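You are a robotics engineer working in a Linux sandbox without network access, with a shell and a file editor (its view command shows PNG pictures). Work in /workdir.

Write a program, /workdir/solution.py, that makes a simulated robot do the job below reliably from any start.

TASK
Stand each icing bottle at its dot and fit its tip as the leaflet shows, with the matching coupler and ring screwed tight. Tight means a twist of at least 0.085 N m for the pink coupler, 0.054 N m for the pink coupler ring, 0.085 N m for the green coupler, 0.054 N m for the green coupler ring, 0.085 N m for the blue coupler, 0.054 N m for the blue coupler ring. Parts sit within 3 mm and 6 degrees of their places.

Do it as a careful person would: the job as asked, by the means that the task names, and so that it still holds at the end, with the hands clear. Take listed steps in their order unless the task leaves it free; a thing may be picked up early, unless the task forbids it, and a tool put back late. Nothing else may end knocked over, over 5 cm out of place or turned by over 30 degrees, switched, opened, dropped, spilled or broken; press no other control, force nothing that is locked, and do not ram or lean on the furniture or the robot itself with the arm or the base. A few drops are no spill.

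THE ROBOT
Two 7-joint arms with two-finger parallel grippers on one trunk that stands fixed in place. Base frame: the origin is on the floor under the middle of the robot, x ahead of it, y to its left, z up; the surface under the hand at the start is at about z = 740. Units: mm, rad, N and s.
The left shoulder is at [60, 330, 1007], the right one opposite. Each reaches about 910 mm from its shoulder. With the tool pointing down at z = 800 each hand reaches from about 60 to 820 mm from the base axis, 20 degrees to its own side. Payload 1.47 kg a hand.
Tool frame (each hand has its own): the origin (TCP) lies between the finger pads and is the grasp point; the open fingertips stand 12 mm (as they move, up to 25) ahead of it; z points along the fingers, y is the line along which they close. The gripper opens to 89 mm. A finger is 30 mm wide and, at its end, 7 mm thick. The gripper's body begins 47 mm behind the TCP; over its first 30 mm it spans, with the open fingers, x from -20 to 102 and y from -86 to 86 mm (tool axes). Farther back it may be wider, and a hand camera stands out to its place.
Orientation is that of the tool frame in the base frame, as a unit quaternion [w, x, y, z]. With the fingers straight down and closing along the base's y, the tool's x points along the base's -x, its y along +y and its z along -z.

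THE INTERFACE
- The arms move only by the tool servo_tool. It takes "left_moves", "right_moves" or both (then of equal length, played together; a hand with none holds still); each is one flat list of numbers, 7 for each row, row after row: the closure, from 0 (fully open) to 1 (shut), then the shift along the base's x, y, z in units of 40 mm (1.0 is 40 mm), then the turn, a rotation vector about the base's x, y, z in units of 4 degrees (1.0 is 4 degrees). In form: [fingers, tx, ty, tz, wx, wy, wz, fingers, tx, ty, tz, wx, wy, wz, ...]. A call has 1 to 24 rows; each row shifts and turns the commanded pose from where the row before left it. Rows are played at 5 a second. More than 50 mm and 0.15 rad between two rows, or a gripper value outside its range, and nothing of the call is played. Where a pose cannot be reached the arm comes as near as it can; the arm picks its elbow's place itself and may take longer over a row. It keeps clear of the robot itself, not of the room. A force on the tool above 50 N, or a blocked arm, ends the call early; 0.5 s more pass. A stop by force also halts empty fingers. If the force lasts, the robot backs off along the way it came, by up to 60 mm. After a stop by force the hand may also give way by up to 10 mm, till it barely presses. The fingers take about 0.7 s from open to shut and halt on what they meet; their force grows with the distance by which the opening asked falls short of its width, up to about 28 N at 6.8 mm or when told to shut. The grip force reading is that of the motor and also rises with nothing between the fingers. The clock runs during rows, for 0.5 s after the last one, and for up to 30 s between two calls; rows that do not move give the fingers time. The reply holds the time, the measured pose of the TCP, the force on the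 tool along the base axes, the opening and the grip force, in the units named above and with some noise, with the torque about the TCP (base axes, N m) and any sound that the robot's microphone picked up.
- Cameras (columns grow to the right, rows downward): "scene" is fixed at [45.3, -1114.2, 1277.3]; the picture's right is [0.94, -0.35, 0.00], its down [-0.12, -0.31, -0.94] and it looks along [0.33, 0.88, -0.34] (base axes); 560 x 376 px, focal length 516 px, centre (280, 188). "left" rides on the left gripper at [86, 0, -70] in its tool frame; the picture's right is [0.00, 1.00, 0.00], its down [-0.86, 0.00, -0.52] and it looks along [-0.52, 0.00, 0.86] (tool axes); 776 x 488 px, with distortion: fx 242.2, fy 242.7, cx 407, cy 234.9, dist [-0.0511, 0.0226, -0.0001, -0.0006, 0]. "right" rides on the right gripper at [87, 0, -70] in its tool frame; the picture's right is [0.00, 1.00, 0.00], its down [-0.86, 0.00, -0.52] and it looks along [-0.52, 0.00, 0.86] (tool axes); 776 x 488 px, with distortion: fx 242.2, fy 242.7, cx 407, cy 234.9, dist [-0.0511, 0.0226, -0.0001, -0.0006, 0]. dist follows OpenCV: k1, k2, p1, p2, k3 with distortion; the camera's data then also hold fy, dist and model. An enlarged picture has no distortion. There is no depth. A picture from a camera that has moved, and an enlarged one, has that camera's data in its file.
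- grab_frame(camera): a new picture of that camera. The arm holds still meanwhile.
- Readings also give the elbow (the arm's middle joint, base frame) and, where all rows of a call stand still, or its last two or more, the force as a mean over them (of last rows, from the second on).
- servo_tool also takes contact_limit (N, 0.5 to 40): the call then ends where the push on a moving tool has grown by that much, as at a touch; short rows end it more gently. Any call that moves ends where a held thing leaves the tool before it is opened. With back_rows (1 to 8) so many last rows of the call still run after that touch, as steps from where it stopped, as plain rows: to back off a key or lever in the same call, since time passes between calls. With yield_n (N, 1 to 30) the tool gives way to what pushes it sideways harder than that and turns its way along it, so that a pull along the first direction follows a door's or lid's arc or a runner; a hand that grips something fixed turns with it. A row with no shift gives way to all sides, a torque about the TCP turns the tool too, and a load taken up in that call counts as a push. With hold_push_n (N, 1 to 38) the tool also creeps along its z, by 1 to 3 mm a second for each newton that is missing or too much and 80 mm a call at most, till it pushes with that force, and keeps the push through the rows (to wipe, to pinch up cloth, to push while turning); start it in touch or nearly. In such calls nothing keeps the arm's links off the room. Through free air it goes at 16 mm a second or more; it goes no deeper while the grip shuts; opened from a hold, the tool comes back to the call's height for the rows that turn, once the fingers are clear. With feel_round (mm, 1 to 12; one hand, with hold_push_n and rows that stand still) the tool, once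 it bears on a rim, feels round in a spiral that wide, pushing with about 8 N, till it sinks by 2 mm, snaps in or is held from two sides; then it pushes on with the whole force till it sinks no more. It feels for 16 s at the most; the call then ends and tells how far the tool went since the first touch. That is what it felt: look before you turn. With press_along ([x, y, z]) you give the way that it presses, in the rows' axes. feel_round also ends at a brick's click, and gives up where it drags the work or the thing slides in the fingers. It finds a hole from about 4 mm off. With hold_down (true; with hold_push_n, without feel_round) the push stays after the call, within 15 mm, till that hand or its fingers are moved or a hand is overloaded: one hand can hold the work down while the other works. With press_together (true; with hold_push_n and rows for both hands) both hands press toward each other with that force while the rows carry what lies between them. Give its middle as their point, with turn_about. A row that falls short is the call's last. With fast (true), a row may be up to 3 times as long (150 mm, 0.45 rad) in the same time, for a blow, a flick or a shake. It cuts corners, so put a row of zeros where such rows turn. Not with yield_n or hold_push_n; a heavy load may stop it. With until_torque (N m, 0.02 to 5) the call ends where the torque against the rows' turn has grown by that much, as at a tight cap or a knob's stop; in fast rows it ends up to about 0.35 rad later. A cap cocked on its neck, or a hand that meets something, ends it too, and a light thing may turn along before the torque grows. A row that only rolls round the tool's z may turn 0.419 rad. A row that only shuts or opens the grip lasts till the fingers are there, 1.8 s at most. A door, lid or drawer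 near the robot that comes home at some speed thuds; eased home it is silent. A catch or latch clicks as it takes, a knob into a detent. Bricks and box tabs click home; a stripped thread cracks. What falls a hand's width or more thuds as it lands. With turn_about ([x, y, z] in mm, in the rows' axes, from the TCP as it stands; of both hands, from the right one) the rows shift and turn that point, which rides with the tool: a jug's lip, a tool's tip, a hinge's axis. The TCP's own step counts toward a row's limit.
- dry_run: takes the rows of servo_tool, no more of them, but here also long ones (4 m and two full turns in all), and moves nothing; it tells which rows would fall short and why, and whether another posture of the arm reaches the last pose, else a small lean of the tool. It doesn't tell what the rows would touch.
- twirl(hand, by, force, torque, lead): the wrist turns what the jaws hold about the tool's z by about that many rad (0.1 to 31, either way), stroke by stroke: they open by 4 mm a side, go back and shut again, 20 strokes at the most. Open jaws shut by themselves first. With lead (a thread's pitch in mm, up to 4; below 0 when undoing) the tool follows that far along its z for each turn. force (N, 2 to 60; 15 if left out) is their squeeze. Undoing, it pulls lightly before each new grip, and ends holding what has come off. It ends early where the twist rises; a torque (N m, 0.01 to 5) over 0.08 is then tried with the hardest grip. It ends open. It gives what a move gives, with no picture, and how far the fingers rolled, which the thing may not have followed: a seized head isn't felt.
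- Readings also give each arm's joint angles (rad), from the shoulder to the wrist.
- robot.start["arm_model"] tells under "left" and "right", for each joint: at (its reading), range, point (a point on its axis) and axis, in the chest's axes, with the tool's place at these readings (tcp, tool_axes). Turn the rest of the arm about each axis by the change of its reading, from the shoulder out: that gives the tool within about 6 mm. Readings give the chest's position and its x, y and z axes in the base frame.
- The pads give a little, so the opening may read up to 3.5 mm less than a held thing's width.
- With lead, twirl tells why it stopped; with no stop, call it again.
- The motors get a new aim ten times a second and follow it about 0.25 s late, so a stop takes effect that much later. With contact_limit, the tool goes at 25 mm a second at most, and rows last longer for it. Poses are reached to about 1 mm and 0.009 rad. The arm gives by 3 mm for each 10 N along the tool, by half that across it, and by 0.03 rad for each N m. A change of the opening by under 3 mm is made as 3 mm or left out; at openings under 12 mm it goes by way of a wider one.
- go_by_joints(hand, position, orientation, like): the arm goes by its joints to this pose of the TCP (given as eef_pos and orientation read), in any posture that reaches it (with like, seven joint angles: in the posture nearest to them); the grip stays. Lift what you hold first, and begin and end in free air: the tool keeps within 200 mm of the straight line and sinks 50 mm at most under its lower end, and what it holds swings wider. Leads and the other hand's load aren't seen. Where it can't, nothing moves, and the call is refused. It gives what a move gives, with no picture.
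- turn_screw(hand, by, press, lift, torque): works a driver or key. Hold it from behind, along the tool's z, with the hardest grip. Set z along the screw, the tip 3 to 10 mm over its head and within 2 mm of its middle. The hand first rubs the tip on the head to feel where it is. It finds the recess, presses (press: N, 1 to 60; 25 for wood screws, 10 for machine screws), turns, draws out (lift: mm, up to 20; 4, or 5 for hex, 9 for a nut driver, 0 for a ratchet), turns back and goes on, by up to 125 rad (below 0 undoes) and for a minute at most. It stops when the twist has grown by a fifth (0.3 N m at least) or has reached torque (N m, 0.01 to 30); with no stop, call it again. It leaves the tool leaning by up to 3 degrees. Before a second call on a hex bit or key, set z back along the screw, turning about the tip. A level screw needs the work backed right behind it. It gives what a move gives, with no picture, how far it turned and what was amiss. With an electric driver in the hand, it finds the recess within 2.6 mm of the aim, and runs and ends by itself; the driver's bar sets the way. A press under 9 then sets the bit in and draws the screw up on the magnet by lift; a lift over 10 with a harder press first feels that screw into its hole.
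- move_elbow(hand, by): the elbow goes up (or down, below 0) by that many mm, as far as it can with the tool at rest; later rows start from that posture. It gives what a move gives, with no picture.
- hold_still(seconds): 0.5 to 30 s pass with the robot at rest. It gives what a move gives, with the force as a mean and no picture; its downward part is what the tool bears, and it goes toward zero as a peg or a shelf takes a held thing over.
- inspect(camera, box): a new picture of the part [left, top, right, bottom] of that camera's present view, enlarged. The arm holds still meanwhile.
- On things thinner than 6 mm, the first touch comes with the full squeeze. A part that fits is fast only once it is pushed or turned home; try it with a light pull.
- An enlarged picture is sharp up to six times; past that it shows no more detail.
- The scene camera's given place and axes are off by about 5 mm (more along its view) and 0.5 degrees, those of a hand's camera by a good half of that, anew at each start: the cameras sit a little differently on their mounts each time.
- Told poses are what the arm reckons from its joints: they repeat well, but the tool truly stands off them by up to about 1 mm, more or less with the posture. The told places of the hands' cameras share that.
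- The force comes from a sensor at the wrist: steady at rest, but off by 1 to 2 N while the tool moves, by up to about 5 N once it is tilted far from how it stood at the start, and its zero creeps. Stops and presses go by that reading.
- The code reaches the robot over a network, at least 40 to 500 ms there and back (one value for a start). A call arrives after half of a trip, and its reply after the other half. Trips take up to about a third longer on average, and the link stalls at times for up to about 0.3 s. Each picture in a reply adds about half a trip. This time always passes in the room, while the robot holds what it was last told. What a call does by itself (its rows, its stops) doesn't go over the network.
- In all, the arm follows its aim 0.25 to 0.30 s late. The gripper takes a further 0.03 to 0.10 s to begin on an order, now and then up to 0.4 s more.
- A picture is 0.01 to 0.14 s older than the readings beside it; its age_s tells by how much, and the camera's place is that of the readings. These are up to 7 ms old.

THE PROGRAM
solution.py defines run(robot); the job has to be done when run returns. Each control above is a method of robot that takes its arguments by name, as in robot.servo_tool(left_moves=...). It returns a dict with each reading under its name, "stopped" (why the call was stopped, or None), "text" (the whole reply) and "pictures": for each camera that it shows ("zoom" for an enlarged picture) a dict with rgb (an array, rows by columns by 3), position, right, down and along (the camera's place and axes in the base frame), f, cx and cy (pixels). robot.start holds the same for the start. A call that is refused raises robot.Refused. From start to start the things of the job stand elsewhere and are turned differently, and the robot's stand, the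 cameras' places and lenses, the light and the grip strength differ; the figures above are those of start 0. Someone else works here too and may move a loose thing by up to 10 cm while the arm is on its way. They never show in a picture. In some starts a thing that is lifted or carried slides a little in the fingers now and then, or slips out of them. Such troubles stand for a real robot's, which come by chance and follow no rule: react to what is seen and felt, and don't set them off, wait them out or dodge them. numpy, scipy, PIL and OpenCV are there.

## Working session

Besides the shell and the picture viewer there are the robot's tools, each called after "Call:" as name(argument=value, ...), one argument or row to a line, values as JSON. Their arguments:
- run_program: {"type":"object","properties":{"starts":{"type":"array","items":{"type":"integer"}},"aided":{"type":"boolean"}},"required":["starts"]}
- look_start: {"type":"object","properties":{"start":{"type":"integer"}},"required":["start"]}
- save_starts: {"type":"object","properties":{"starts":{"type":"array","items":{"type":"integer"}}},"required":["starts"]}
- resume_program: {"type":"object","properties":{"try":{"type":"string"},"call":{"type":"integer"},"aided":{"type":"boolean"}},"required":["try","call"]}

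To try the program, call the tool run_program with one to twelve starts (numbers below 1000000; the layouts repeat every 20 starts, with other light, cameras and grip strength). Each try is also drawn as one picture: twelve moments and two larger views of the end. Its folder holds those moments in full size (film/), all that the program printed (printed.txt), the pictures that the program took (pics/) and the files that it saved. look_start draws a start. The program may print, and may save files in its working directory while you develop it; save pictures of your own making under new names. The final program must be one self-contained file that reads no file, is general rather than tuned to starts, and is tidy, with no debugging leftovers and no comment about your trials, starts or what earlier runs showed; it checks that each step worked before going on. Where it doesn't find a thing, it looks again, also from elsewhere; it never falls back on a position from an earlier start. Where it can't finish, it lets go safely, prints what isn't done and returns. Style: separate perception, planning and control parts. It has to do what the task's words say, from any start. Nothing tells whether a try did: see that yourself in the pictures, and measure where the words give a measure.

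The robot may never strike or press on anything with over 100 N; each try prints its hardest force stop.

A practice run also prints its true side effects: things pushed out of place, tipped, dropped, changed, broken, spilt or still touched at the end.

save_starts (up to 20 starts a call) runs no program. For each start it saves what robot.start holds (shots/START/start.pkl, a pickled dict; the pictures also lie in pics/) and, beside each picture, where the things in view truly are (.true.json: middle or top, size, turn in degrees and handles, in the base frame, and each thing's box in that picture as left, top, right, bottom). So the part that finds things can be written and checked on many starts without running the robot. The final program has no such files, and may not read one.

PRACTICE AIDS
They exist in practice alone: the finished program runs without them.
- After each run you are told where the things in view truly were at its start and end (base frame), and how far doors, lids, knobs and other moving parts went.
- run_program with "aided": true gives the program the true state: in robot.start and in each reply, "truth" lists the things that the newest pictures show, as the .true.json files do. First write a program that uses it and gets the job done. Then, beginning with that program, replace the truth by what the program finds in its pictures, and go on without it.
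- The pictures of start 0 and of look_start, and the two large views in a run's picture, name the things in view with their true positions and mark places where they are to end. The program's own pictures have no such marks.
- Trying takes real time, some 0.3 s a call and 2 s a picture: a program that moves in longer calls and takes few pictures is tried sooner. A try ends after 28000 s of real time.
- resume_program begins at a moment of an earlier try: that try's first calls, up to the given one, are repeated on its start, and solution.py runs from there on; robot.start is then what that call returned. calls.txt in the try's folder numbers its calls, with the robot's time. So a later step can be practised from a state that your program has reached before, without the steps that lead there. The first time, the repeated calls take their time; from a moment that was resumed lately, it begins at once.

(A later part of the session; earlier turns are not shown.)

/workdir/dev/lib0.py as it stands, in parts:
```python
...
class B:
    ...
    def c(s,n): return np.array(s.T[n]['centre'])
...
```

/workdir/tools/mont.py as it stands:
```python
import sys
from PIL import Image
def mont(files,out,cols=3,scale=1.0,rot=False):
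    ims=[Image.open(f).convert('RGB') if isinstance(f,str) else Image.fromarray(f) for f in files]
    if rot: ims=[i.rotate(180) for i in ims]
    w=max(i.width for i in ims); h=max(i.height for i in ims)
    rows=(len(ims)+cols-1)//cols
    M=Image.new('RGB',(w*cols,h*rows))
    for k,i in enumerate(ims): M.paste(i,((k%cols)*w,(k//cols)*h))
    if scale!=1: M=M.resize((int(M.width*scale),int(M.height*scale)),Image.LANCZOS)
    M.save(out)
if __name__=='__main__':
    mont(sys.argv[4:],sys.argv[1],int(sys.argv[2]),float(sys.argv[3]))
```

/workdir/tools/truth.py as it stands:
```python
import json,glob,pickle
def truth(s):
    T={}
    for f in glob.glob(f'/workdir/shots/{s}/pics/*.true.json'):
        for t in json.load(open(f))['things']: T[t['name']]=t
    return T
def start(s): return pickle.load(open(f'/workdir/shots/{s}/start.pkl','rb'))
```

```bash
cd /workdir; cat view/layouts.txt
```

```text
== 0 [571.5, 328.7, 1014.8] [457.2, -70.1, 1038.6] [0.1, 0.1, 1007.1] [   45.3 -1114.2  1277.3]
    blue coupler [306.0, 414.0, 757.0] [36.0, 36.0, 35.0] 109.0 0 
    blue coupler ring [394.0, -121.0, 746.0] [30.0, 30.0, 13.0] -103.0 0 
    blue icing bottle [583.0, 301.0, 787.0] [44.0, 44.0, 94.0] 54.0 0 
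    copper leaf tip [574.0, -85.0, 757.0] [21.0, 21.0, 34.0] 49.0 0 
    gold star tip [539.0, -212.0, 757.0] [21.0, 21.0, 34.0] 66.0 0 
    green coupler [400.0, 350.0, 757.0] [36.0, 36.0, 35.0] 53.0 0 
    green coupler ring [481.0, -365.0, 746.0] [30.0, 30.0, 13.0] -165.0 0 
    green icing bottle [502.0, 526.0, 787.0] [44.0, 44.0, 94.0] 127.0 0 
    icing bottle leaflet [768.0, 108.0, 873.0] [420.0, 193.0, 265.0] -89.0 0 
    icing bottle stand [465.0, 36.0, 758.0] [260.0, 100.0, 36.0] -171.0 0 
    pink coupler [471.0, 351.0, 757.0] [36.0, 36.0, 35.0] -120.0 0 
    pink coupler ring [504.0, -145.0, 746.0] [30.0, 30.0, 13.0] -36.0 0 
    pink icing bottle [444.0, 271.0, 787.0] [44.0, 44.0, 94.0] 48.0 0 
    steel round tip [665.0, -212.0, 757.0] [21.0, 21.0, 34.0] -40.0 0 
== 1 [445.5, 124.9, 1037.9] [427.1, -179.9, 1061.1] [-0.0, -0.1, 1007.0] [  31.9 -864.1 1193.8]
    blue coupler [321.0, 271.0, 757.0] [36.0, 36.0, 35.0] -85.0 0 
    blue coupler ring [313.0, -252.0, 746.0] [30.0, 30.0, 13.0] 138.0 0 
    blue icing bottle [559.0, 50.0, 787.0] [44.0, 44.0, 94.0] -115.0 0 
    copper leaf tip [497.0, -296.0, 757.0] [21.0, 21.0, 34.0] -55.0 0 
    gold star tip [588.0, -405.0, 757.0] [21.0, 21.0, 34.0] -41.0 0 
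    green coupler [501.0, 164.0, 757.0] [36.0, 36.0, 35.0] -52.0 0 
    green coupler ring [300.0, -487.0, 746.0] [30.0, 30.0, 13.0] -92.0 0 
    green icing bottle [536.0, 312.0, 787.0] [44.0, 44.0, 94.0] -3.0 0 
    icing bottle leaflet [761.0, -41.0, 873.0] [420.0, 193.0, 265.0] -80.0 0 
    icing bottle stand [470.0, -122.0, 758.0] [260.0, 100.0, 36.0] -9.0 0 
    pink coupler [309.0, 100.0, 757.0] [36.0, 36.0, 35.0] 111.0 0 
    pink coupler ring [445.0, -421.0, 746.0] [30.0, 30.0, 13.0] -121.0 0 
    pink icing bottle [423.0, 32.0, 787.0] [44.0, 44.0, 94.0] -74.0 0 
    steel round tip [444.0, -229.0, 757.0] [21.0, 21.0, 34.0] 73.0 0 
== 2 [447.4, 118.0, 1036.3] [458.9, -370.8, 1061.8] [-0.1, -0.0, 1007.2] [ 212.9 -988.8 1057.8]
    blue coupler [618.0, 103.0, 757.0] [36.0, 36.0, 35.0] 159.0 0 
    blue coupler ring [633.0, -311.0, 746.0] [30.0, 30.0, 13.0] 174.0 0 
    blue icing bottle [704.0, 96.0, 787.0] [44.0, 44.0, 94.0] 33.0 0 
    copper leaf tip [705.0, -338.0, 757.0] [21.0, 21.0, 34.0] -114.0 0 
    gold star tip [604.0, -521.0, 757.0] [21.0, 21.0, 34.0] 136.0 0 
    green coupler [452.0, 80.0, 757.0] [36.0, 36.0, 35.0] 84.0 0 
    green coupler ring [583.0, -426.0, 746.0] [30.0, 30.0, 13.0] -105.0 0 
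    green icing bottle [783.0, 217.0, 787.0] [44.0, 44.0, 94.0] 26.0 0 
    icing bottle stand [658.0, -124.0, 758.0] [260.0, 100.0, 36.0] 86.0 0 
    pink coupler [533.0, -40.0, 757.0] [36.0, 36.0, 35.0] -149.0 0 
    pink coupler ring [516.0, -268.0, 746.0] [30.0, 30.0, 13.0] 119.0 0 
    pink icing bottle [820.0, 121.0, 787.0] [44.0, 44.0, 94.0] -137.0 0 
    steel round tip [646.0, -465.0, 757.0] [21.0, 21.0, 34.0] -16.0 0 
== 3 [450.0, 110.0, 1001.7] [426.4, -178.8, 1056.8] [0.1, 0.1, 1006.9] [ 200.5 -856.  1220.1]
    blue coupler [415.0, 347.0, 757.0] [36.0, 36.0, 35.0] -52.0 0 
    blue coupler ring [452.0, -171.0, 746.0] [30.0, 30.0, 13.0] -1.0 0 
    blue icing bottle [666.0, -37.0, 787.0] [44.0, 44.0, 94.0] 72.0 0 
    copper leaf tip [529.0, -348.0, 757.0] [21.0, 21.0, 34.0] 31.0 0 
    gold star tip [697.0, -398.0, 757.0] [21.0, 21.0, 34.0] 143.0 0 
    green coupler [475.0, 159.0, 757.0] [36.0, 36.0, 35.0] -42.0 0 
    green coupler ring [495.0, -416.0, 746.0] [30.0, 30.0, 13.0] 112.0 0 
    green icing bottle [618.0, 201.0, 787.0] [44.0, 44.0, 94.0] -15.0 0 
    icing bottle leaflet [825.0, 43.0, 873.0] [420.0, 193.0, 265.0] -86.0 0 
    icing bottle stand [537.0, -103.0, 758.0] [260.0, 100.0, 36.0] -88.0 0 
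    pink coupler [414.0, 43.0, 757.0] [36.0, 36.0, 35.0] 144.0 0 
    pink coupler ring [359.0, -384.0, 746.0] [30.0, 30.0, 13.0] -130.0 0 
    pink icing bottle [540.0, 89.0, 787.0] [44.0, 44.0, 94.0] 150.0 0 
    steel round tip [494.0, -285.0, 757.0] [21.0, 21.0, 34.0] 157.0 0 
== 4 [428.5, 284.2, 1002.0] [452.7, -98.2, 1011.8] [-0.0, 0.2, 1007.1] [  459.1 -1127.3  1121.2]
    blue coupler [417.0, 388.0, 757.0] [36.0, 36.0, 35.0] -171.0 0 
    blue coupler ring [506.0, -139.0, 746.0] [30.0, 30.0, 13.0] -18.0 0 
    blue icing bottle [619.0, 276.0, 787.0] [44.0, 44.0, 94.0] -26.0 0 
    copper leaf tip [674.0, -46.0, 757.0] [21.0, 21.0, 34.0] -167.0 0 
    gold star tip [525.0, -239.0, 757.0] [21.0, 21.0, 34.0] 111.0 0 
    green coupler [497.0, 288.0, 757.0] [36.0, 36.0, 35.0] -156.0 0 
    green coupler ring [451.0, -290.0, 746.0] [30.0, 30.0, 13.0] 144.0 0 
    green icing bottle [496.0, 501.0, 787.0] [44.0, 44.0, 94.0] -18.0 0 
    icing bottle leaflet [841.0, -46.0, 873.0] [420.0, 193.0, 265.0] -78.0 0 
    icing bottle stand [534.0, 84.0, 758.0] [260.0, 100.0, 36.0] 101.0 0 
    pink coupler [419.0, 209.0, 757.0] [36.0, 36.0, 35.0] 21.0 0 
    pink coupler ring [451.0, -191.0, 746.0] [30.0, 30.0, 13.0] 121.0 0 
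    pink icing bottle [741.0, 317.0, 787.0] [44.0, 44.0, 94.0] -90.0 0 
    steel round tip [574.0, -175.0, 757.0] [21.0, 21.0, 34.0] 48.0 0 
== 5 [416.2, 202.0, 1018.5] [412.2, -210.1, 1091.8] [-0.0, -0.0, 1006.9] [  36.4 -782.9 1195.9]
    blue coupler [485.0, 394.0, 757.0] [36.0, 36.0, 35.0] -45.0 0 
    blue coupler ring [486.0, -245.0, 746.0] [30.0, 30.0, 13.0] 3.0 0 
    blue icing bottle [671.0, 163.0, 787.0] [44.0, 44.0, 94.0] 49.0 0 
    copper leaf tip [712.0, -270.0, 757.0] [21.0, 21.0, 34.0] -157.0 0 
    gold star tip [659.0, -271.0, 757.0] [21.0, 21.0, 34.0] -114.0 0 
    green coupler [597.0, 209.0, 757.0] [36.0, 36.0, 35.0] 17.0 0 
    green coupler ring [497.0, -487.0, 746.0] [30.0, 30.0, 13.0] 6.0 0 
    green icing bottle [776.0, 383.0, 787.0] [44.0, 44.0, 94.0] -121.0 0 
    icing bottle stand [564.0, -32.0, 758.0] [260.0, 100.0, 36.0] -117.0 0 
    pink coupler [526.0, 180.0, 757.0] [36.0, 36.0, 35.0] -12.0 0 
    pink coupler ring [504.0, -355.0, 746.0] [30.0, 30.0, 13.0] 140.0 0 
    pink icing bottle [733.0, 303.0, 787.0] [44.0, 44.0, 94.0] -35.0 0 
    steel round tip [653.0, -208.0, 757.0] [21.0, 21.0, 34.0] -19.0 0 
== 6 [434.6, 160.9, 1019.1] [415.2, -272.4, 1015.4] [0.1, -0.1, 1007.0] [  154.  -1239.6  1296.9]
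    blue coupler [432.0, 334.0, 757.0] [36.0, 36.0, 35.0] -40.0 0 
    blue coupler ring [438.0, -224.0, 746.0] [30.0, 30.0, 13.0] 80.0 0 
    blue icing bottle [539.0, 80.0, 787.0] [44.0, 44.0, 94.0] -37.0 0 
    copper leaf tip [608.0, -255.0, 757.0] [21.0, 21.0, 34.0] 93.0 0 
    gold star tip [501.0, -335.0, 757.0] [21.0, 21.0, 34.0] 22.0 0 
    green coupler [318.0, 190.0, 757.0] [36.0, 36.0, 35.0] -25.0 0 
    green coupler ring [350.0, -466.0, 746.0] [30.0, 30.0, 13.0] -117.0 0 
    green icing bottle [542.0, 275.0, 787.0] [44.0, 44.0, 94.0] -3.0 0 
    icing bottle leaflet [777.0, -155.0, 873.0] [420.0, 193.0, 265.0] -89.0 0 
    icing bottle stand [486.0, -131.0, 758.0] [260.0, 100.0, 36.0] 0.0 0 
    pink coupler [444.0, 60.0, 757.0] [36.0, 36.0, 35.0] -130.0 0 
    pink coupler ring [425.0, -378.0, 746.0] [30.0, 30.0, 13.0] 177.0 0 
    pink icing bottle [673.0, 179.0, 787.0] [44.0, 44.0, 94.0] -118.0 0 
    steel round tip [560.0, -312.0, 757.0] [21.0, 21.0, 34.0] -75.0 0 
== 7 [423.6, 186.9, 1072.2] [421.6, -191.8, 1080.2] [-0.2, -0.0, 1007.0] [ 174.5 -817.8 1137.3]
    blue coupler [452.0, 325.0, 757.0] [36.0, 36.0, 35.0] 175.0 0 
    blue coupler ring [423.0, -279.0, 746.0] [30.0, 30.0, 13.0] 54.0 0 
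    blue icing bottle [500.0, 187.0, 787.0] [44.0, 44.0, 94.0] -120.0 0 
    copper leaf tip [530.0, -211.0, 757.0] [21.0, 21.0, 34.0] -105.0 0 
    gold star tip [631.0, -317.0, 757.0] [21.0, 21.0, 34.0] -168.0 0 
    green coupler [416.0, 235.0, 757.0] [36.0, 36.0, 35.0] 69.0 0 
    green coupler ring [537.0, -355.0, 746.0] [30.0, 30.0, 13.0] -164.0 0 
    green icing bottle [627.0, 359.0, 787.0] [44.0, 44.0, 94.0] -55.0 0 
    icing bottle stand [492.0, -28.0, 758.0] [260.0, 100.0, 36.0] -125.0 0 
    pink coupler [414.0, 169.0, 757.0] [36.0, 36.0, 35.0] -180.0 0 
    pink coupler ring [484.0, -271.0, 746.0] [30.0, 30.0, 13.0] -30.0 0 
    pink icing bottle [563.0, 287.0, 787.0] [44.0, 44.0, 94.0] 175.0 0 
    steel round tip [630.0, -212.0, 757.0] [21.0, 21.0, 34.0] 66.0 0 
== 8 [450.4, 109.0, 1055.2] [366.0, -283.2, 1079.6] [0.1, 0.0, 1006.9] [ 143.2 -916.9 1167.2]
    blue coupler [428.0, 110.0, 757.0] [36.0, 36.0, 35.0] 0.0 0 
    blue coupler ring [309.0, -308.0, 746.0] [30.0, 30.0, 13.0] 1.0 0 
    blue icing bottle [511.0, 31.0, 787.0] [44.0, 44.0, 94.0] 25.0 0 
    copper leaf tip [481.0, -413.0, 757.0] [21.0, 21.0, 34.0] -176.0 0 
    gold star tip [443.0, -396.0, 757.0] [21.0, 21.0, 34.0] -174.0 0 
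    green coupler [353.0, 135.0, 757.0] [36.0, 36.0, 35.0] 52.0 0 
    green coupler ring [440.0, -478.0, 746.0] [30.0, 30.0, 13.0] 13.0 0 
    green icing bottle [555.0, 221.0, 787.0] [44.0, 44.0, 94.0] 11.0 0 
    icing bottle leaflet [725.0, -199.0, 873.0] [420.0, 193.0, 265.0] -84.0 0 
    icing bottle stand [420.0, -177.0, 758.0] [260.0, 100.0, 36.0] -98.0 0 
    pink coupler [285.0, 24.0, 757.0] [36.0, 36.0, 35.0] -98.0 0 
    pink coupler ring [277.0, -391.0, 746.0] [30.0, 30.0, 13.0] -31.0 0 
    pink icing bottle [637.0, 106.0, 787.0] [44.0, 44.0, 94.0] 66.0 0 
    steel round tip [579.0, -305.0, 757.0] [21.0, 21.0, 34.0] 36.0 0 
== 9 [460.0, 51.5, 1010.8] [557.0, -329.9, 994.3] [0.1, 0.1, 1006.9] [  48.9 -902.4 1114. ]
    blue coupler [342.0, 173.0, 757.0] [36.0, 36.0, 35.0] 113.0 0 
    blue coupler ring [379.0, -318.0, 746.0] [30.0, 30.0, 13.0] -81.0 0 
    blue icing bottle [500.0, 60.0, 787.0] [44.0, 44.0, 94.0] 134.0 0 
    copper leaf tip [534.0, -380.0, 757.0] [21.0, 21.0, 34.0] 62.0 0 
    gold star tip [573.0, -455.0, 757.0] [21.0, 21.0, 34.0] -131.0 0 
    green coupler [430.0, 71.0, 757.0] [36.0, 36.0, 35.0] -172.0 0 
    green coupler ring [468.0, -466.0, 746.0] [30.0, 30.0, 13.0] 16.0 0 
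    green icing bottle [442.0, 251.0, 787.0] [44.0, 44.0, 94.0] 130.0 0 
    icing bottle leaflet [787.0, -148.0, 873.0] [420.0, 193.0, 265.0] -97.0 0 
    icing bottle stand [446.0, -134.0, 758.0] [260.0, 100.0, 36.0] -120.0 0 
    pink coupler [302.0, -50.0, 757.0] [36.0, 36.0, 35.0] -80.0 0 
    pink coupler ring [342.0, -379.0, 746.0] [30.0, 30.0, 13.0] -46.0 0 
    pink icing bottle [571.0, 184.0, 787.0] [44.0, 44.0, 94.0] 33.0 0 
    steel round tip [503.0, -322.0, 757.0] [21.0, 21.0, 34.0] -116.0 0 
== 10 [358.3, 157.6, 1095.6] [364.7, -142.3, 1080.9] [0.0, -0.2, 1006.9] [   72.6 -1163.7  1330.6]
    blue coupler [317.0, 358.0, 757.0] [36.0, 36.0, 35.0] 159.0 0 
    blue coupler ring [262.0, -101.0, 746.0] [30.0, 30.0, 13.0] -172.0 0 
    blue icing bottle [513.0, 161.0, 787.0] [44.0, 44.0, 94.0] 29.0 0 
    copper leaf tip [377.0, -266.0, 757.0] [21.0, 21.0, 34.0] -120.0 0 
    gold star tip [489.0, -336.0, 757.0] [21.0, 21.0, 34.0] 68.0 0 
    green coupler [401.0, 135.0, 757.0] [36.0, 36.0, 35.0] -55.0 0 
    green coupler ring [333.0, -420.0, 746.0] [30.0, 30.0, 13.0] 50.0 0 
    green icing bottle [541.0, 302.0, 787.0] [44.0, 44.0, 94.0] -171.0 0 
    icing bottle leaflet [732.0, -66.0, 873.0] [420.0, 193.0, 265.0] -82.0 0 
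    icing bottle stand [434.0, -72.0, 758.0] [260.0, 100.0, 36.0] -91.0 0 
    pink coupler [305.0, 147.0, 757.0] [36.0, 36.0, 35.0] 123.0 0 
    pink coupler ring [301.0, -251.0, 746.0] [30.0, 30.0, 13.0] 32.0 0 
    pink icing bottle [468.0, 314.0, 787.0] [44.0, 44.0, 94.0] -94.0 0 
    steel round tip [566.0, -219.0, 757.0] [21.0, 21.0, 34.0] -1.0 0 
== 11 [377.4, 102.0, 1082.2] [424.6, -182.9, 1067.3] [0.2, -0.0, 1006.9] [  -5.9 -819.1 1101.7]
    blue coupler [316.0, 250.0, 757.0] [36.0, 36.0, 35.0] -155.0 0 
    blue coupler ring [304.0, -185.0, 746.0] [30.0, 30.0, 13.0] -4.0 0 
    blue icing bottle [559.0, 119.0, 787.0] [44.0, 44.0, 94.0] 114.0 0 
    copper leaf tip [545.0, -210.0, 757.0] [21.0, 21.0, 34.0] -58.0 0 
    gold star tip [552.0, -381.0, 757.0] [21.0, 21.0, 34.0] 162.0 0 
    green coupler [434.0, 60.0, 757.0] [36.0, 36.0, 35.0] 161.0 0 
    green coupler ring [345.0, -411.0, 746.0] [30.0, 30.0, 13.0] -28.0 0 
    green icing bottle [406.0, 406.0, 787.0] [44.0, 44.0, 94.0] 109.0 0 
    icing bottle leaflet [767.0, -88.0, 873.0] [420.0, 193.0, 265.0] -91.0 0 
    icing bottle stand [443.0, -61.0, 758.0] [260.0, 100.0, 36.0] 14.0 0 
    pink coupler [359.0, 103.0, 757.0] [36.0, 36.0, 35.0] 65.0 0 
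    pink coupler ring [301.0, -302.0, 746.0] [30.0, 30.0, 13.0] 55.0 0 
    pink icing bottle [528.0, 238.0, 787.0] [44.0, 44.0, 94.0] 132.0 0 
    steel round tip [574.0, -290.0, 757.0] [21.0, 21.0, 34.0] 127.0 0 
== 12 [421.7, 188.8, 1035.8] [444.3, -128.6, 1019.0] [-0.1, -0.0, 1007.0] [  118.3 -1108.3  1155.6]
    blue coupler [561.0, 367.0, 757.0] [36.0, 36.0, 35.0] -10.0 0 
    blue coupler ring [503.0, -152.0, 746.0] [30.0, 30.0, 13.0] -80.0 0 
    blue icing bottle [684.0, 194.0, 787.0] [44.0, 44.0, 94.0] 91.0 0 
    copper leaf tip [664.0, -188.0, 757.0] [21.0, 21.0, 34.0] -49.0 0 
    gold star tip [610.0, -244.0, 757.0] [21.0, 21.0, 34.0] -75.0 0 
    green coupler [487.0, 371.0, 757.0] [36.0, 36.0, 35.0] -176.0 0 
    green coupler ring [573.0, -346.0, 746.0] [30.0, 30.0, 13.0] 1.0 0 
    green icing bottle [678.0, 402.0, 787.0] [44.0, 44.0, 94.0] 149.0 0 
    icing bottle stand [561.0, 18.0, 758.0] [260.0, 100.0, 36.0] -34.0 0 
    pink coupler [567.0, 271.0, 757.0] [36.0, 36.0, 35.0] -39.0 0 
    pink coupler ring [438.0, -246.0, 746.0] [30.0, 30.0, 13.0] -8.0 0 
    pink icing bottle [759.0, 234.0, 787.0] [44.0, 44.0, 94.0] -2.0 0 
    steel round tip [628.0, -304.0, 757.0] [21.0, 21.0, 34.0] 119.0 0 
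== 13 [400.9, 230.7, 1069.2] [459.0, -58.8, 1015.3] [-0.0, -0.1, 1006.8] [-1006.4 -2212.7  1375.8]
    blue coupler [428.0, 501.0, 757.0] [36.0, 36.0, 35.0] 42.0 0 
    blue coupler ring [413.0, -127.0, 746.0] [30.0, 30.0, 13.0] -1.0 0 
    blue icing bottle [600.0, 324.0, 787.0] [44.0, 44.0, 94.0] -164.0 0 
    copper leaf tip [677.0, -188.0, 757.0] [21.0, 21.0, 34.0] 179.0 0 
    gold star tip [554.0, -288.0, 757.0] [21.0, 21.0, 34.0] 174.0 0 
    green coupler [356.0, 283.0, 757.0] [36.0, 36.0, 35.0] -54.0 0 
    green coupler ring [467.0, -203.0, 746.0] [30.0, 30.0, 13.0] -134.0 0 
    green icing bottle [514.0, 471.0, 787.0] [44.0, 44.0, 94.0] -169.0 0 
    icing bottle leaflet [801.0, 106.0, 873.0] [420.0, 193.0, 265.0] -97.0 0 
    icing bottle stand [433.0, 51.0, 758.0] [260.0, 100.0, 36.0] 52.0 0 
    pink coupler [508.0, 297.0, 757.0] [36.0, 36.0, 35.0] -165.0 0 
    pink coupler ring [379.0, -231.0, 746.0] [30.0, 30.0, 13.0] 21.0 0 
    pink icing bottle [683.0, 371.0, 787.0] [44.0, 44.0, 94.0] -77.0 0 
    steel round tip [647.0, -133.0, 757.0] [21.0, 21.0, 34.0] 30.0 0 
== 14 [453.0, 95.6, 1006.0] [497.4, -294.8, 1024.8] [-0.0, -0.0, 1006.9] [  75.8 -905.9 1235.2]
    blue coupler [426.0, 215.0, 757.0] [36.0, 36.0, 35.0] -94.0 0 
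    blue coupler ring [492.0, -271.0, 746.0] [30.0, 30.0, 13.0] -65.0 0 
    blue icing bottle [580.0, 73.0, 787.0] [44.0, 44.0, 94.0] 150.0 0 
    copper leaf tip [608.0, -301.0, 757.0] [21.0, 21.0, 34.0] -23.0 0 
    gold star tip [606.0, -505.0, 757.0] [21.0, 21.0, 34.0] 146.0 0 
    green coupler [389.0, 74.0, 757.0] [36.0, 36.0, 35.0] -20.0 0 
    green coupler ring [376.0, -494.0, 746.0] [30.0, 30.0, 13.0] -86.0 0 
    green icing bottle [564.0, 150.0, 787.0] [44.0, 44.0, 94.0] -18.0 0 
    icing bottle leaflet [758.0, -216.0, 873.0] [420.0, 193.0, 265.0] -90.0 0 
    icing bottle stand [501.0, -118.0, 758.0] [260.0, 100.0, 36.0] 18.0 0 
    pink coupler [466.0, 66.0, 757.0] [36.0, 36.0, 35.0] -154.0 0 
    pink coupler ring [535.0, -398.0, 746.0] [30.0, 30.0, 13.0] 63.0 0 
    pink icing bottle [689.0, 100.0, 787.0] [44.0, 44.0, 94.0] 44.0 0 
    steel round tip [603.0, -362.0, 757.0] [21.0, 21.0, 34.0] -32.0 0 
== 15 [366.4, 351.6, 1091.7] [387.1, -57.0, 1070.7] [-0.2, 0.2, 1007.1] [   23.3 -1098.9  1188.3]
    blue coupler [452.0, 376.0, 757.0] [36.0, 36.0, 35.0] -66.0 0 
    blue coupler ring [359.0, -48.0, 746.0] [30.0, 30.0, 13.0] 83.0 0 
    blue icing bottle [555.0, 245.0, 787.0] [44.0, 44.0, 94.0] 156.0 0 
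    copper leaf tip [457.0, -174.0, 757.0] [21.0, 21.0, 34.0] -115.0 0 
    gold star tip [419.0, -352.0, 757.0] [21.0, 21.0, 34.0] 5.0 0 
    green coupler [366.0, 273.0, 757.0] [36.0, 36.0, 35.0] -64.0 0 
    green coupler ring [522.0, -166.0, 746.0] [30.0, 30.0, 13.0] -5.0 0 
    green icing bottle [460.0, 502.0, 787.0] [44.0, 44.0, 94.0] 121.0 0 
    icing bottle leaflet [766.0, -16.0, 873.0] [420.0, 193.0, 265.0] -81.0 0 
    icing bottle stand [516.0, 70.0, 758.0] [260.0, 100.0, 36.0] -90.0 0 
    pink coupler [341.0, 171.0, 757.0] [36.0, 36.0, 35.0] -135.0 0 
    pink coupler ring [307.0, -173.0, 746.0] [30.0, 30.0, 13.0] 158.0 0 
    pink icing bottle [596.0, 366.0, 787.0] [44.0, 44.0, 94.0] 46.0 0 
    steel round tip [535.0, -89.0, 757.0] [21.0, 21.0, 34.0] 84.0 0 
== 16 [409.1, 293.7, 1053.4] [383.6, -79.3, 1090.8] [0.1, 0.0, 1006.9] [ 246.  -842.4 1125.2]
    blue coupler [415.0, 340.0, 757.0] [36.0, 36.0, 35.0] 37.0 0 
    blue coupler ring [564.0, -87.0, 746.0] [30.0, 30.0, 13.0] -8.0 0 
    blue icing bottle [592.0, 230.0, 787.0] [44.0, 44.0, 94.0] -178.0 0 
    copper leaf tip [578.0, -140.0, 757.0] [21.0, 21.0, 34.0] 7.0 0 
    gold star tip [722.0, -372.0, 757.0] [21.0, 21.0, 34.0] 23.0 0 
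    green coupler [605.0, 320.0, 757.0] [36.0, 36.0, 35.0] 64.0 0 
    green coupler ring [616.0, -271.0, 746.0] [30.0, 30.0, 13.0] 117.0 0 
    green icing bottle [718.0, 420.0, 787.0] [44.0, 44.0, 94.0] 165.0 0 
    icing bottle stand [550.0, 27.0, 758.0] [260.0, 100.0, 36.0] -14.0 0 
    pink coupler [510.0, 262.0, 757.0] [36.0, 36.0, 35.0] -104.0 0 
    pink coupler ring [527.0, -228.0, 746.0] [30.0, 30.0, 13.0] 77.0 0 
    pink icing bottle [676.0, 338.0, 787.0] [44.0, 44.0, 94.0] -104.0 0 
    steel round tip [637.0, -168.0, 757.0] [21.0, 21.0, 34.0] -148.0 0 
== 17 [485.6, 85.3, 1036.3] [410.6, -342.3, 1085.8] [-0.0, 0.1, 1007.0] [ 105.4 -908.9 1250.8]
    blue coupler [299.0, 242.0, 757.0] [36.0, 36.0, 35.0] 155.0 0 
    blue coupler ring [324.0, -235.0, 746.0] [30.0, 30.0, 13.0] -115.0 0 
    blue icing bottle [452.0, 80.0, 787.0] [44.0, 44.0, 94.0] -90.0 0 
    copper leaf tip [490.0, -332.0, 757.0] [21.0, 21.0, 34.0] 25.0 0 
    gold star tip [545.0, -509.0, 757.0] [21.0, 21.0, 34.0] -3.0 0 
    green coupler [309.0, 139.0, 757.0] [36.0, 36.0, 35.0] 117.0 0 
    green coupler ring [417.0, -411.0, 746.0] [30.0, 30.0, 13.0] -24.0 0 
    green icing bottle [543.0, 149.0, 787.0] [44.0, 44.0, 94.0] 10.0 0 
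    icing bottle leaflet [721.0, -205.0, 873.0] [420.0, 193.0, 265.0] -83.0 0 
    icing bottle stand [497.0, -135.0, 758.0] [260.0, 100.0, 36.0] -90.0 0 
    pink coupler [336.0, -68.0, 757.0] [36.0, 36.0, 35.0] 95.0 0 
    pink coupler ring [383.0, -262.0, 746.0] [30.0, 30.0, 13.0] 14.0 0 
    pink icing bottle [690.0, 70.0, 787.0] [44.0, 44.0, 94.0] -116.0 0 
    steel round tip [567.0, -400.0, 757.0] [21.0, 21.0, 34.0] 113.0 0 
== 18 [439.1, 146.6, 1059.5] [478.6, -262.5, 1011.5] [-0.1, -0.0, 1007.0] [   41.9 -1134.5  1387.2]
    blue coupler [503.0, 207.0, 757.0] [36.0, 36.0, 35.0] 180.0 0 
    blue coupler ring [413.0, -183.0, 746.0] [30.0, 30.0, 13.0] 171.0 0 
    blue icing bottle [632.0, 75.0, 787.0] [44.0, 44.0, 94.0] -78.0 0 
    copper leaf tip [611.0, -197.0, 757.0] [21.0, 21.0, 34.0] -58.0 0 
    gold star tip [550.0, -452.0, 757.0] [21.0, 21.0, 34.0] 56.0 0 
    green coupler [498.0, 98.0, 757.0] [36.0, 36.0, 35.0] 71.0 0 
    green coupler ring [508.0, -358.0, 746.0] [30.0, 30.0, 13.0] -127.0 0 
    green icing bottle [688.0, 324.0, 787.0] [44.0, 44.0, 94.0] -48.0 0 
    icing bottle leaflet [808.0, -72.0, 873.0] [420.0, 193.0, 265.0] -93.0 0 
    icing bottle stand [497.0, -83.0, 758.0] [260.0, 100.0, 36.0] -90.0 0 
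    pink coupler [395.0, -5.0, 757.0] [36.0, 36.0, 35.0] -94.0 0 
    pink coupler ring [560.0, -269.0, 746.0] [30.0, 30.0, 13.0] 6.0 0 
    pink icing bottle [620.0, 224.0, 787.0] [44.0, 44.0, 94.0] 77.0 0 
    steel round tip [638.0, -394.0, 757.0] [21.0, 21.0, 34.0] 100.0 0 
== 19 [389.9, 249.3, 1077.3] [462.2, -25.4, 1093.8] [-0.1, 0.1, 1006.8] [  94.7 -959.1 1431. ]
    blue coupler [501.0, 468.0, 757.0] [36.0, 36.0, 35.0] -48.0 0 
    blue coupler ring [398.0, -5.0, 746.0] [30.0, 30.0, 13.0] -126.0 0 
    blue icing bottle [594.0, 247.0, 787.0] [44.0, 44.0, 94.0] -31.0 0 
    copper leaf tip [693.0, -67.0, 757.0] [21.0, 21.0, 34.0] 86.0 0 
    gold star tip [613.0, -190.0, 757.0] [21.0, 21.0, 34.0] -89.0 0 
    green coupler [427.0, 383.0, 757.0] [36.0, 36.0, 35.0] 84.0 0 
    green coupler ring [620.0, -255.0, 746.0] [30.0, 30.0, 13.0] 164.0 0 
    green icing bottle [589.0, 533.0, 787.0] [44.0, 44.0, 94.0] 179.0 0 
    icing bottle stand [591.0, 60.0, 758.0] [260.0, 100.0, 36.0] 97.0 0 
    pink coupler [463.0, 260.0, 757.0] [36.0, 36.0, 35.0] -26.0 0 
    pink coupler ring [484.0, -176.0, 746.0] [30.0, 30.0, 13.0] -24.0 0 
    pink icing bottle [591.0, 345.0, 787.0] [44.0, 44.0, 94.0] -84.0 0 
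    steel round tip [718.0, -161.0, 757.0] [21.0, 21.0, 34.0] 45.0 0 
```

View /workdir/start0/pics/000_scene.png

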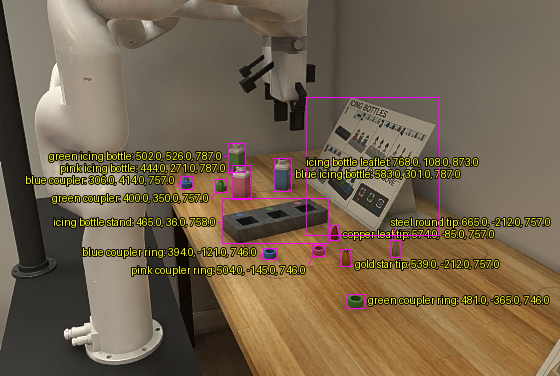

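```bash
cd /workdir; python - <<'E'
import pickle,sys
sys.path[:0]=['dev','tools']
for r in ('006','007','008'):
    L=pickle.load(open(f'runs/{r}_start0/log.pkl','rb'))
    print(r,[(i,e['h'][0],e['tag'],'z' if 'dist' not in e['pic'] else 'w',[round(x) for x in e['pos']]) for i,e in enumerate(L)])
from truth import *
s=start(0); print(s.keys()); print(s['arm_model']); print({k:v for k,v in s['pictures']['left'].items() if k!='rgb'})
print(truth(0)['icing bottle stand'])
E
```

```text
006 [(0, 'r', 'cal', 'w', [450, -230, 931]), (1, 'r', 'cal', 'w', [450, -230, 931]), (2, 'r', 'cal', 'w', [450, -230, 930]), (3, 'r', 'cal', 'w', [450, -100, 900]), (4, 'r', 'stand', 'z', [450, -100, 900]), (5, 'r', 'stand', 'z', [450, -100, 900]), (6, 'r', 'stand', 'z', [450, -100, 900]), (7, 'r', 'cal', 'w', [451, -100, 900]), (8, 'r', 'stand', 'z', [451, -100, 900]), (9, 'r', 'stand', 'z', [451, -100, 900]), (10, 'r', 'stand', 'z', [451, -100, 900]), (11, 'r', 'cal', 'w', [520, -150, 870]), (12, 'r', 'gold star tip', 'z', [539, -212, 825]), (13, 'r', 'copper leaf tip', 'z', [573, -85, 826]), (14, 'r', 'steel round tip', 'z', [665, -212, 825]), (15, 'r', 'green coupler ring', 'z', [481, -365, 826]), (16, 'r', 'side', 'z', [440, -364, 796]), (17, 'r', 'side', 'w', [440, -364, 796]), (18, 'r', 'side', 'z', [490, -220, 798]), (19, 'r', 'side', 'z', [490, -220, 798]), (20, 'r', 'side', 'z', [620, -200, 798]), (21, 'l', 'cal', 'w', [400, 330, 950]), (22, 'l', 'cal', 'w', [399, 328, 951]), (23, 'l', 'pink icing bottle', 'z', [399, 328, 951]), (24, 'l', 'green coupler', 'z', [399, 328, 951]), (25, 'l', 'cal', 'w', [399, 327, 952]), (26, 'l', 'pink icing bottle', 'z', [399, 327, 952]), (27, 'l', 'green coupler', 'z', [399, 327, 952]), (28, 'l', 'cal', 'w', [399, 198, 922]), (29, 'l', 'pink icing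 bottle', 'z', [399, 198, 922]), (30, 'l', 'cal', 'w', [398, 197, 922]), (31, 'l', 'pink icing bottle', 'z', [398, 197, 922]), (32, 'l', 'cal', 'w', [418, 347, 893]), (33, 'l', 'pink icing bottle', 'z', [418, 347, 893]), (34, 'l', 'green coupler', 'z', [418, 347, 893]), (35, 'l', 'side', 'w', [357, 332, 899]), (36, 'l', 'side', 'z', [357, 332, 899]), (37, 'l', 'side', 'z', [357, 332, 899]), (38, 'l', 'side', 'z', [392, 277, 939])]
007 [(0, 'l', 'side', 'w', [520, 439, 840]), (1, 'l', 'side', 'z', [520, 439, 840]), (2, 'l', 'side', 'z', [520, 439, 840]), (3, 'l', 'side', 'z', [325, 349, 801]), (4, 'l', 'pre', 'w', [502, 526, 808]), (5, 'l', 'held', 'w', [502, 526, 808]), (6, 'l', 'held', 'z', [502, 526, 918]), (7, 'l', 'hover', 'w', [466, 26, 850]), (8, 'l', 'hover', 'z', [466, 26, 850]), (9, 'l', 'placed', 'z', [466, 26, 894]), (10, 'l', 'pre', 'z', [400, 350, 767]), (11, 'l', 'held', 'z', [400, 350, 898]), (12, 'l', 'hover', 'z', [466, 26, 873]), (13, 'l', 'twirl', 'z', [466, 26, 863]), (14, 'l', 'twirl', 'z', [465, 25, 861]), (15, 'l', 'twirl', 'z', [466, 25, 860])]
008 [(0, 'l', 'coupler on', 'z', [466, 26, 919]), (1, 'r', 'pre', 'z', [575, -85, 768]), (2, 'r', 'held', 'z', [575, -85, 908]), (3, 'r', 'hover', 'z', [466, 26, 895]), (4, 'r', 'tip on', 'z', [466, 26, 932]), (5, 'r', 'pre', 'z', [481, -365, 767]), (6, 'r', 'held', 'z', [480, -365, 931]), (7, 'r', 'hover', 'z', [466, 26, 917]), (8, 'r', 'ring set', 'z', [466, 26, 878]), (9, 'r', 'ring on', 'z', [466, 26, 872]), (10, 'r', 'done', 'z', [466, 26, 933])]
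dict_keys(['stopped', 'text', 'time', 'left_eef_pos', 'left_orientation', 'left_wrist_force', 'left_torque', 'left_width', 'left_finger_force', 'left_joint angles', 'left_elbow', 'right_eef_pos', 'right_orientation', 'right_wrist_force', 'right_torque', 'right_width', 'right_finger_force', 'right_joint angles', 'right_elbow', 'chest position', 'chest axes', 'pictures', 'arm_model'])
{'left': {'at': [1.93382, -0.6545, -1.55788, 1.72526, -0.65694, 1.45473, -2.66896], 'range': [[-3.05433, 3.05433], [-2.02458, 2.05949], [-3.05433, 3.05433], [-0.05236, 3.15905], [-3.05433, 3.05433], [-1.65806, 3.10669], [-3.05433, 3.05433]], 'point': [[60.0, 330.0, 0.0], [60.0, 330.0, 0.0], [123.3, 496.8, 232.4], [172.2, 477.6, 232.9], [503.6, 363.4, 254.6], [503.6, 363.4, 254.6], [571.5, 328.9, 157.7]], 'axis': [[0.0, 0.0, -1.0], [0.9348, -0.3551, 0.0], [-0.2162, -0.5691, -0.7933], [0.2938, 0.7369, -0.6088], [-0.8868, 0.4479, 0.1142], [0.4506, 0.8927, -0.0026], [-0.0003, 0.003, 1.0]], 'slides': [False, False, False, False, False, False, False], 'tcp': [571.5, 328.4, 7.9], 'tool_axes': [[-1.0, -0.0053, -0.0003], [-0.0053, 1.0, -0.003], [0.0003, -0.003, -1.0]]}, 'right': {'at': [0.50981, -0.01536, 0.06877, 1.85197, 0.00175, 1.30551, -2.56389], 'range': [[-3.05433, 3.05433], [-2.02458, 2.05949], [-3.05433, 3.05433], [-0.05236, 3.15905], [-3.05433, 3.05433], [-1.65806, 3.10669], [-3.05433, 3.05433]], 'point': [[60.0, -330.0, 0.0], [60.0, -330.0, 0.0], [56.1, -332.2, 293.0], [100.0, -303.5, 293.8], [393.8, -111.7, 278.6], [393.8, -111.7, 278.6], [457.4, -70.2, 181.5]], 'axis': [[0.0, 0.0, 1.0], [-0.4879, 0.8729, 0.0], [-0.0134, -0.0075, 0.9999], [-0.5467, 0.8373, -0.0011], [0.8081, 0.5273, -0.2627], [-0.5463, 0.8376, 0.0006], [-0.0008, 0.0001, -1.0]], 'slides': [False, False, False, False, False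, False, False], 'tcp': [457.3, -70.1, 31.7], 'tool_axes': [[-1.0, -0.0002, 0.0008], [-0.0002, 1.0, 0.0001], [-0.0008, 0.0001, -1.0]]}}
{'position': array([ 484.3,  328.6, 1085.1]), 'right': array([-0.0059,  1.    , -0.0025]), 'down': array([0.856 , 0.0064, 0.5169]), 'along': array([ 0.5169,  0.0009, -0.856 ]), 'f': 242.2, 'cx': 407.0, 'cy': 234.9, 'fy': 242.7, 'dist': array([-0.0511,  0.0226, -0.0001, -0.0006,  0.    ]), 'model': 'radial', 'age_s': 0.041}
{'name': 'icing bottle stand', 'centre': [465.0, 36.0, 758.0], 'size': [260.0, 100.0, 36.0], 'yaw': -171.0, 'tilt': 0, 'foot_top_z': [740.0, 776.0], 'box': [-226, -239, 249, 190]}
```

```bash
cd /workdir; python - <<'E'
import pickle,sys
sys.path[:0]=['dev','tools']
from mont import mont
L=pickle.load(open('runs/006_start0/log.pkl','rb'))
mont([L[i]['pic']['rgb'] for i in (0,3,21,28)],'view/a.png',2,1.0)
mont([L[i]['pic']['rgb'] for i in (4,5,6,12,13,14,15,33,34)],'view/b.png',3,.66)
L=pickle.load(open('runs/007_start0/log.pkl','rb'));M=pickle.load(open('runs/008_start0/log.pkl','rb'))
mont([L[i]['pic']['rgb'] for i in (4,5,6,7,8,9,10,11,12)],'view/c.png',3,.66)
mont([M[i]['pic']['rgb'] for i in (0,1,2,3,4,5,6,7,10)],'view/d.png',3,.66)
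E
```

```text
(no output)
```

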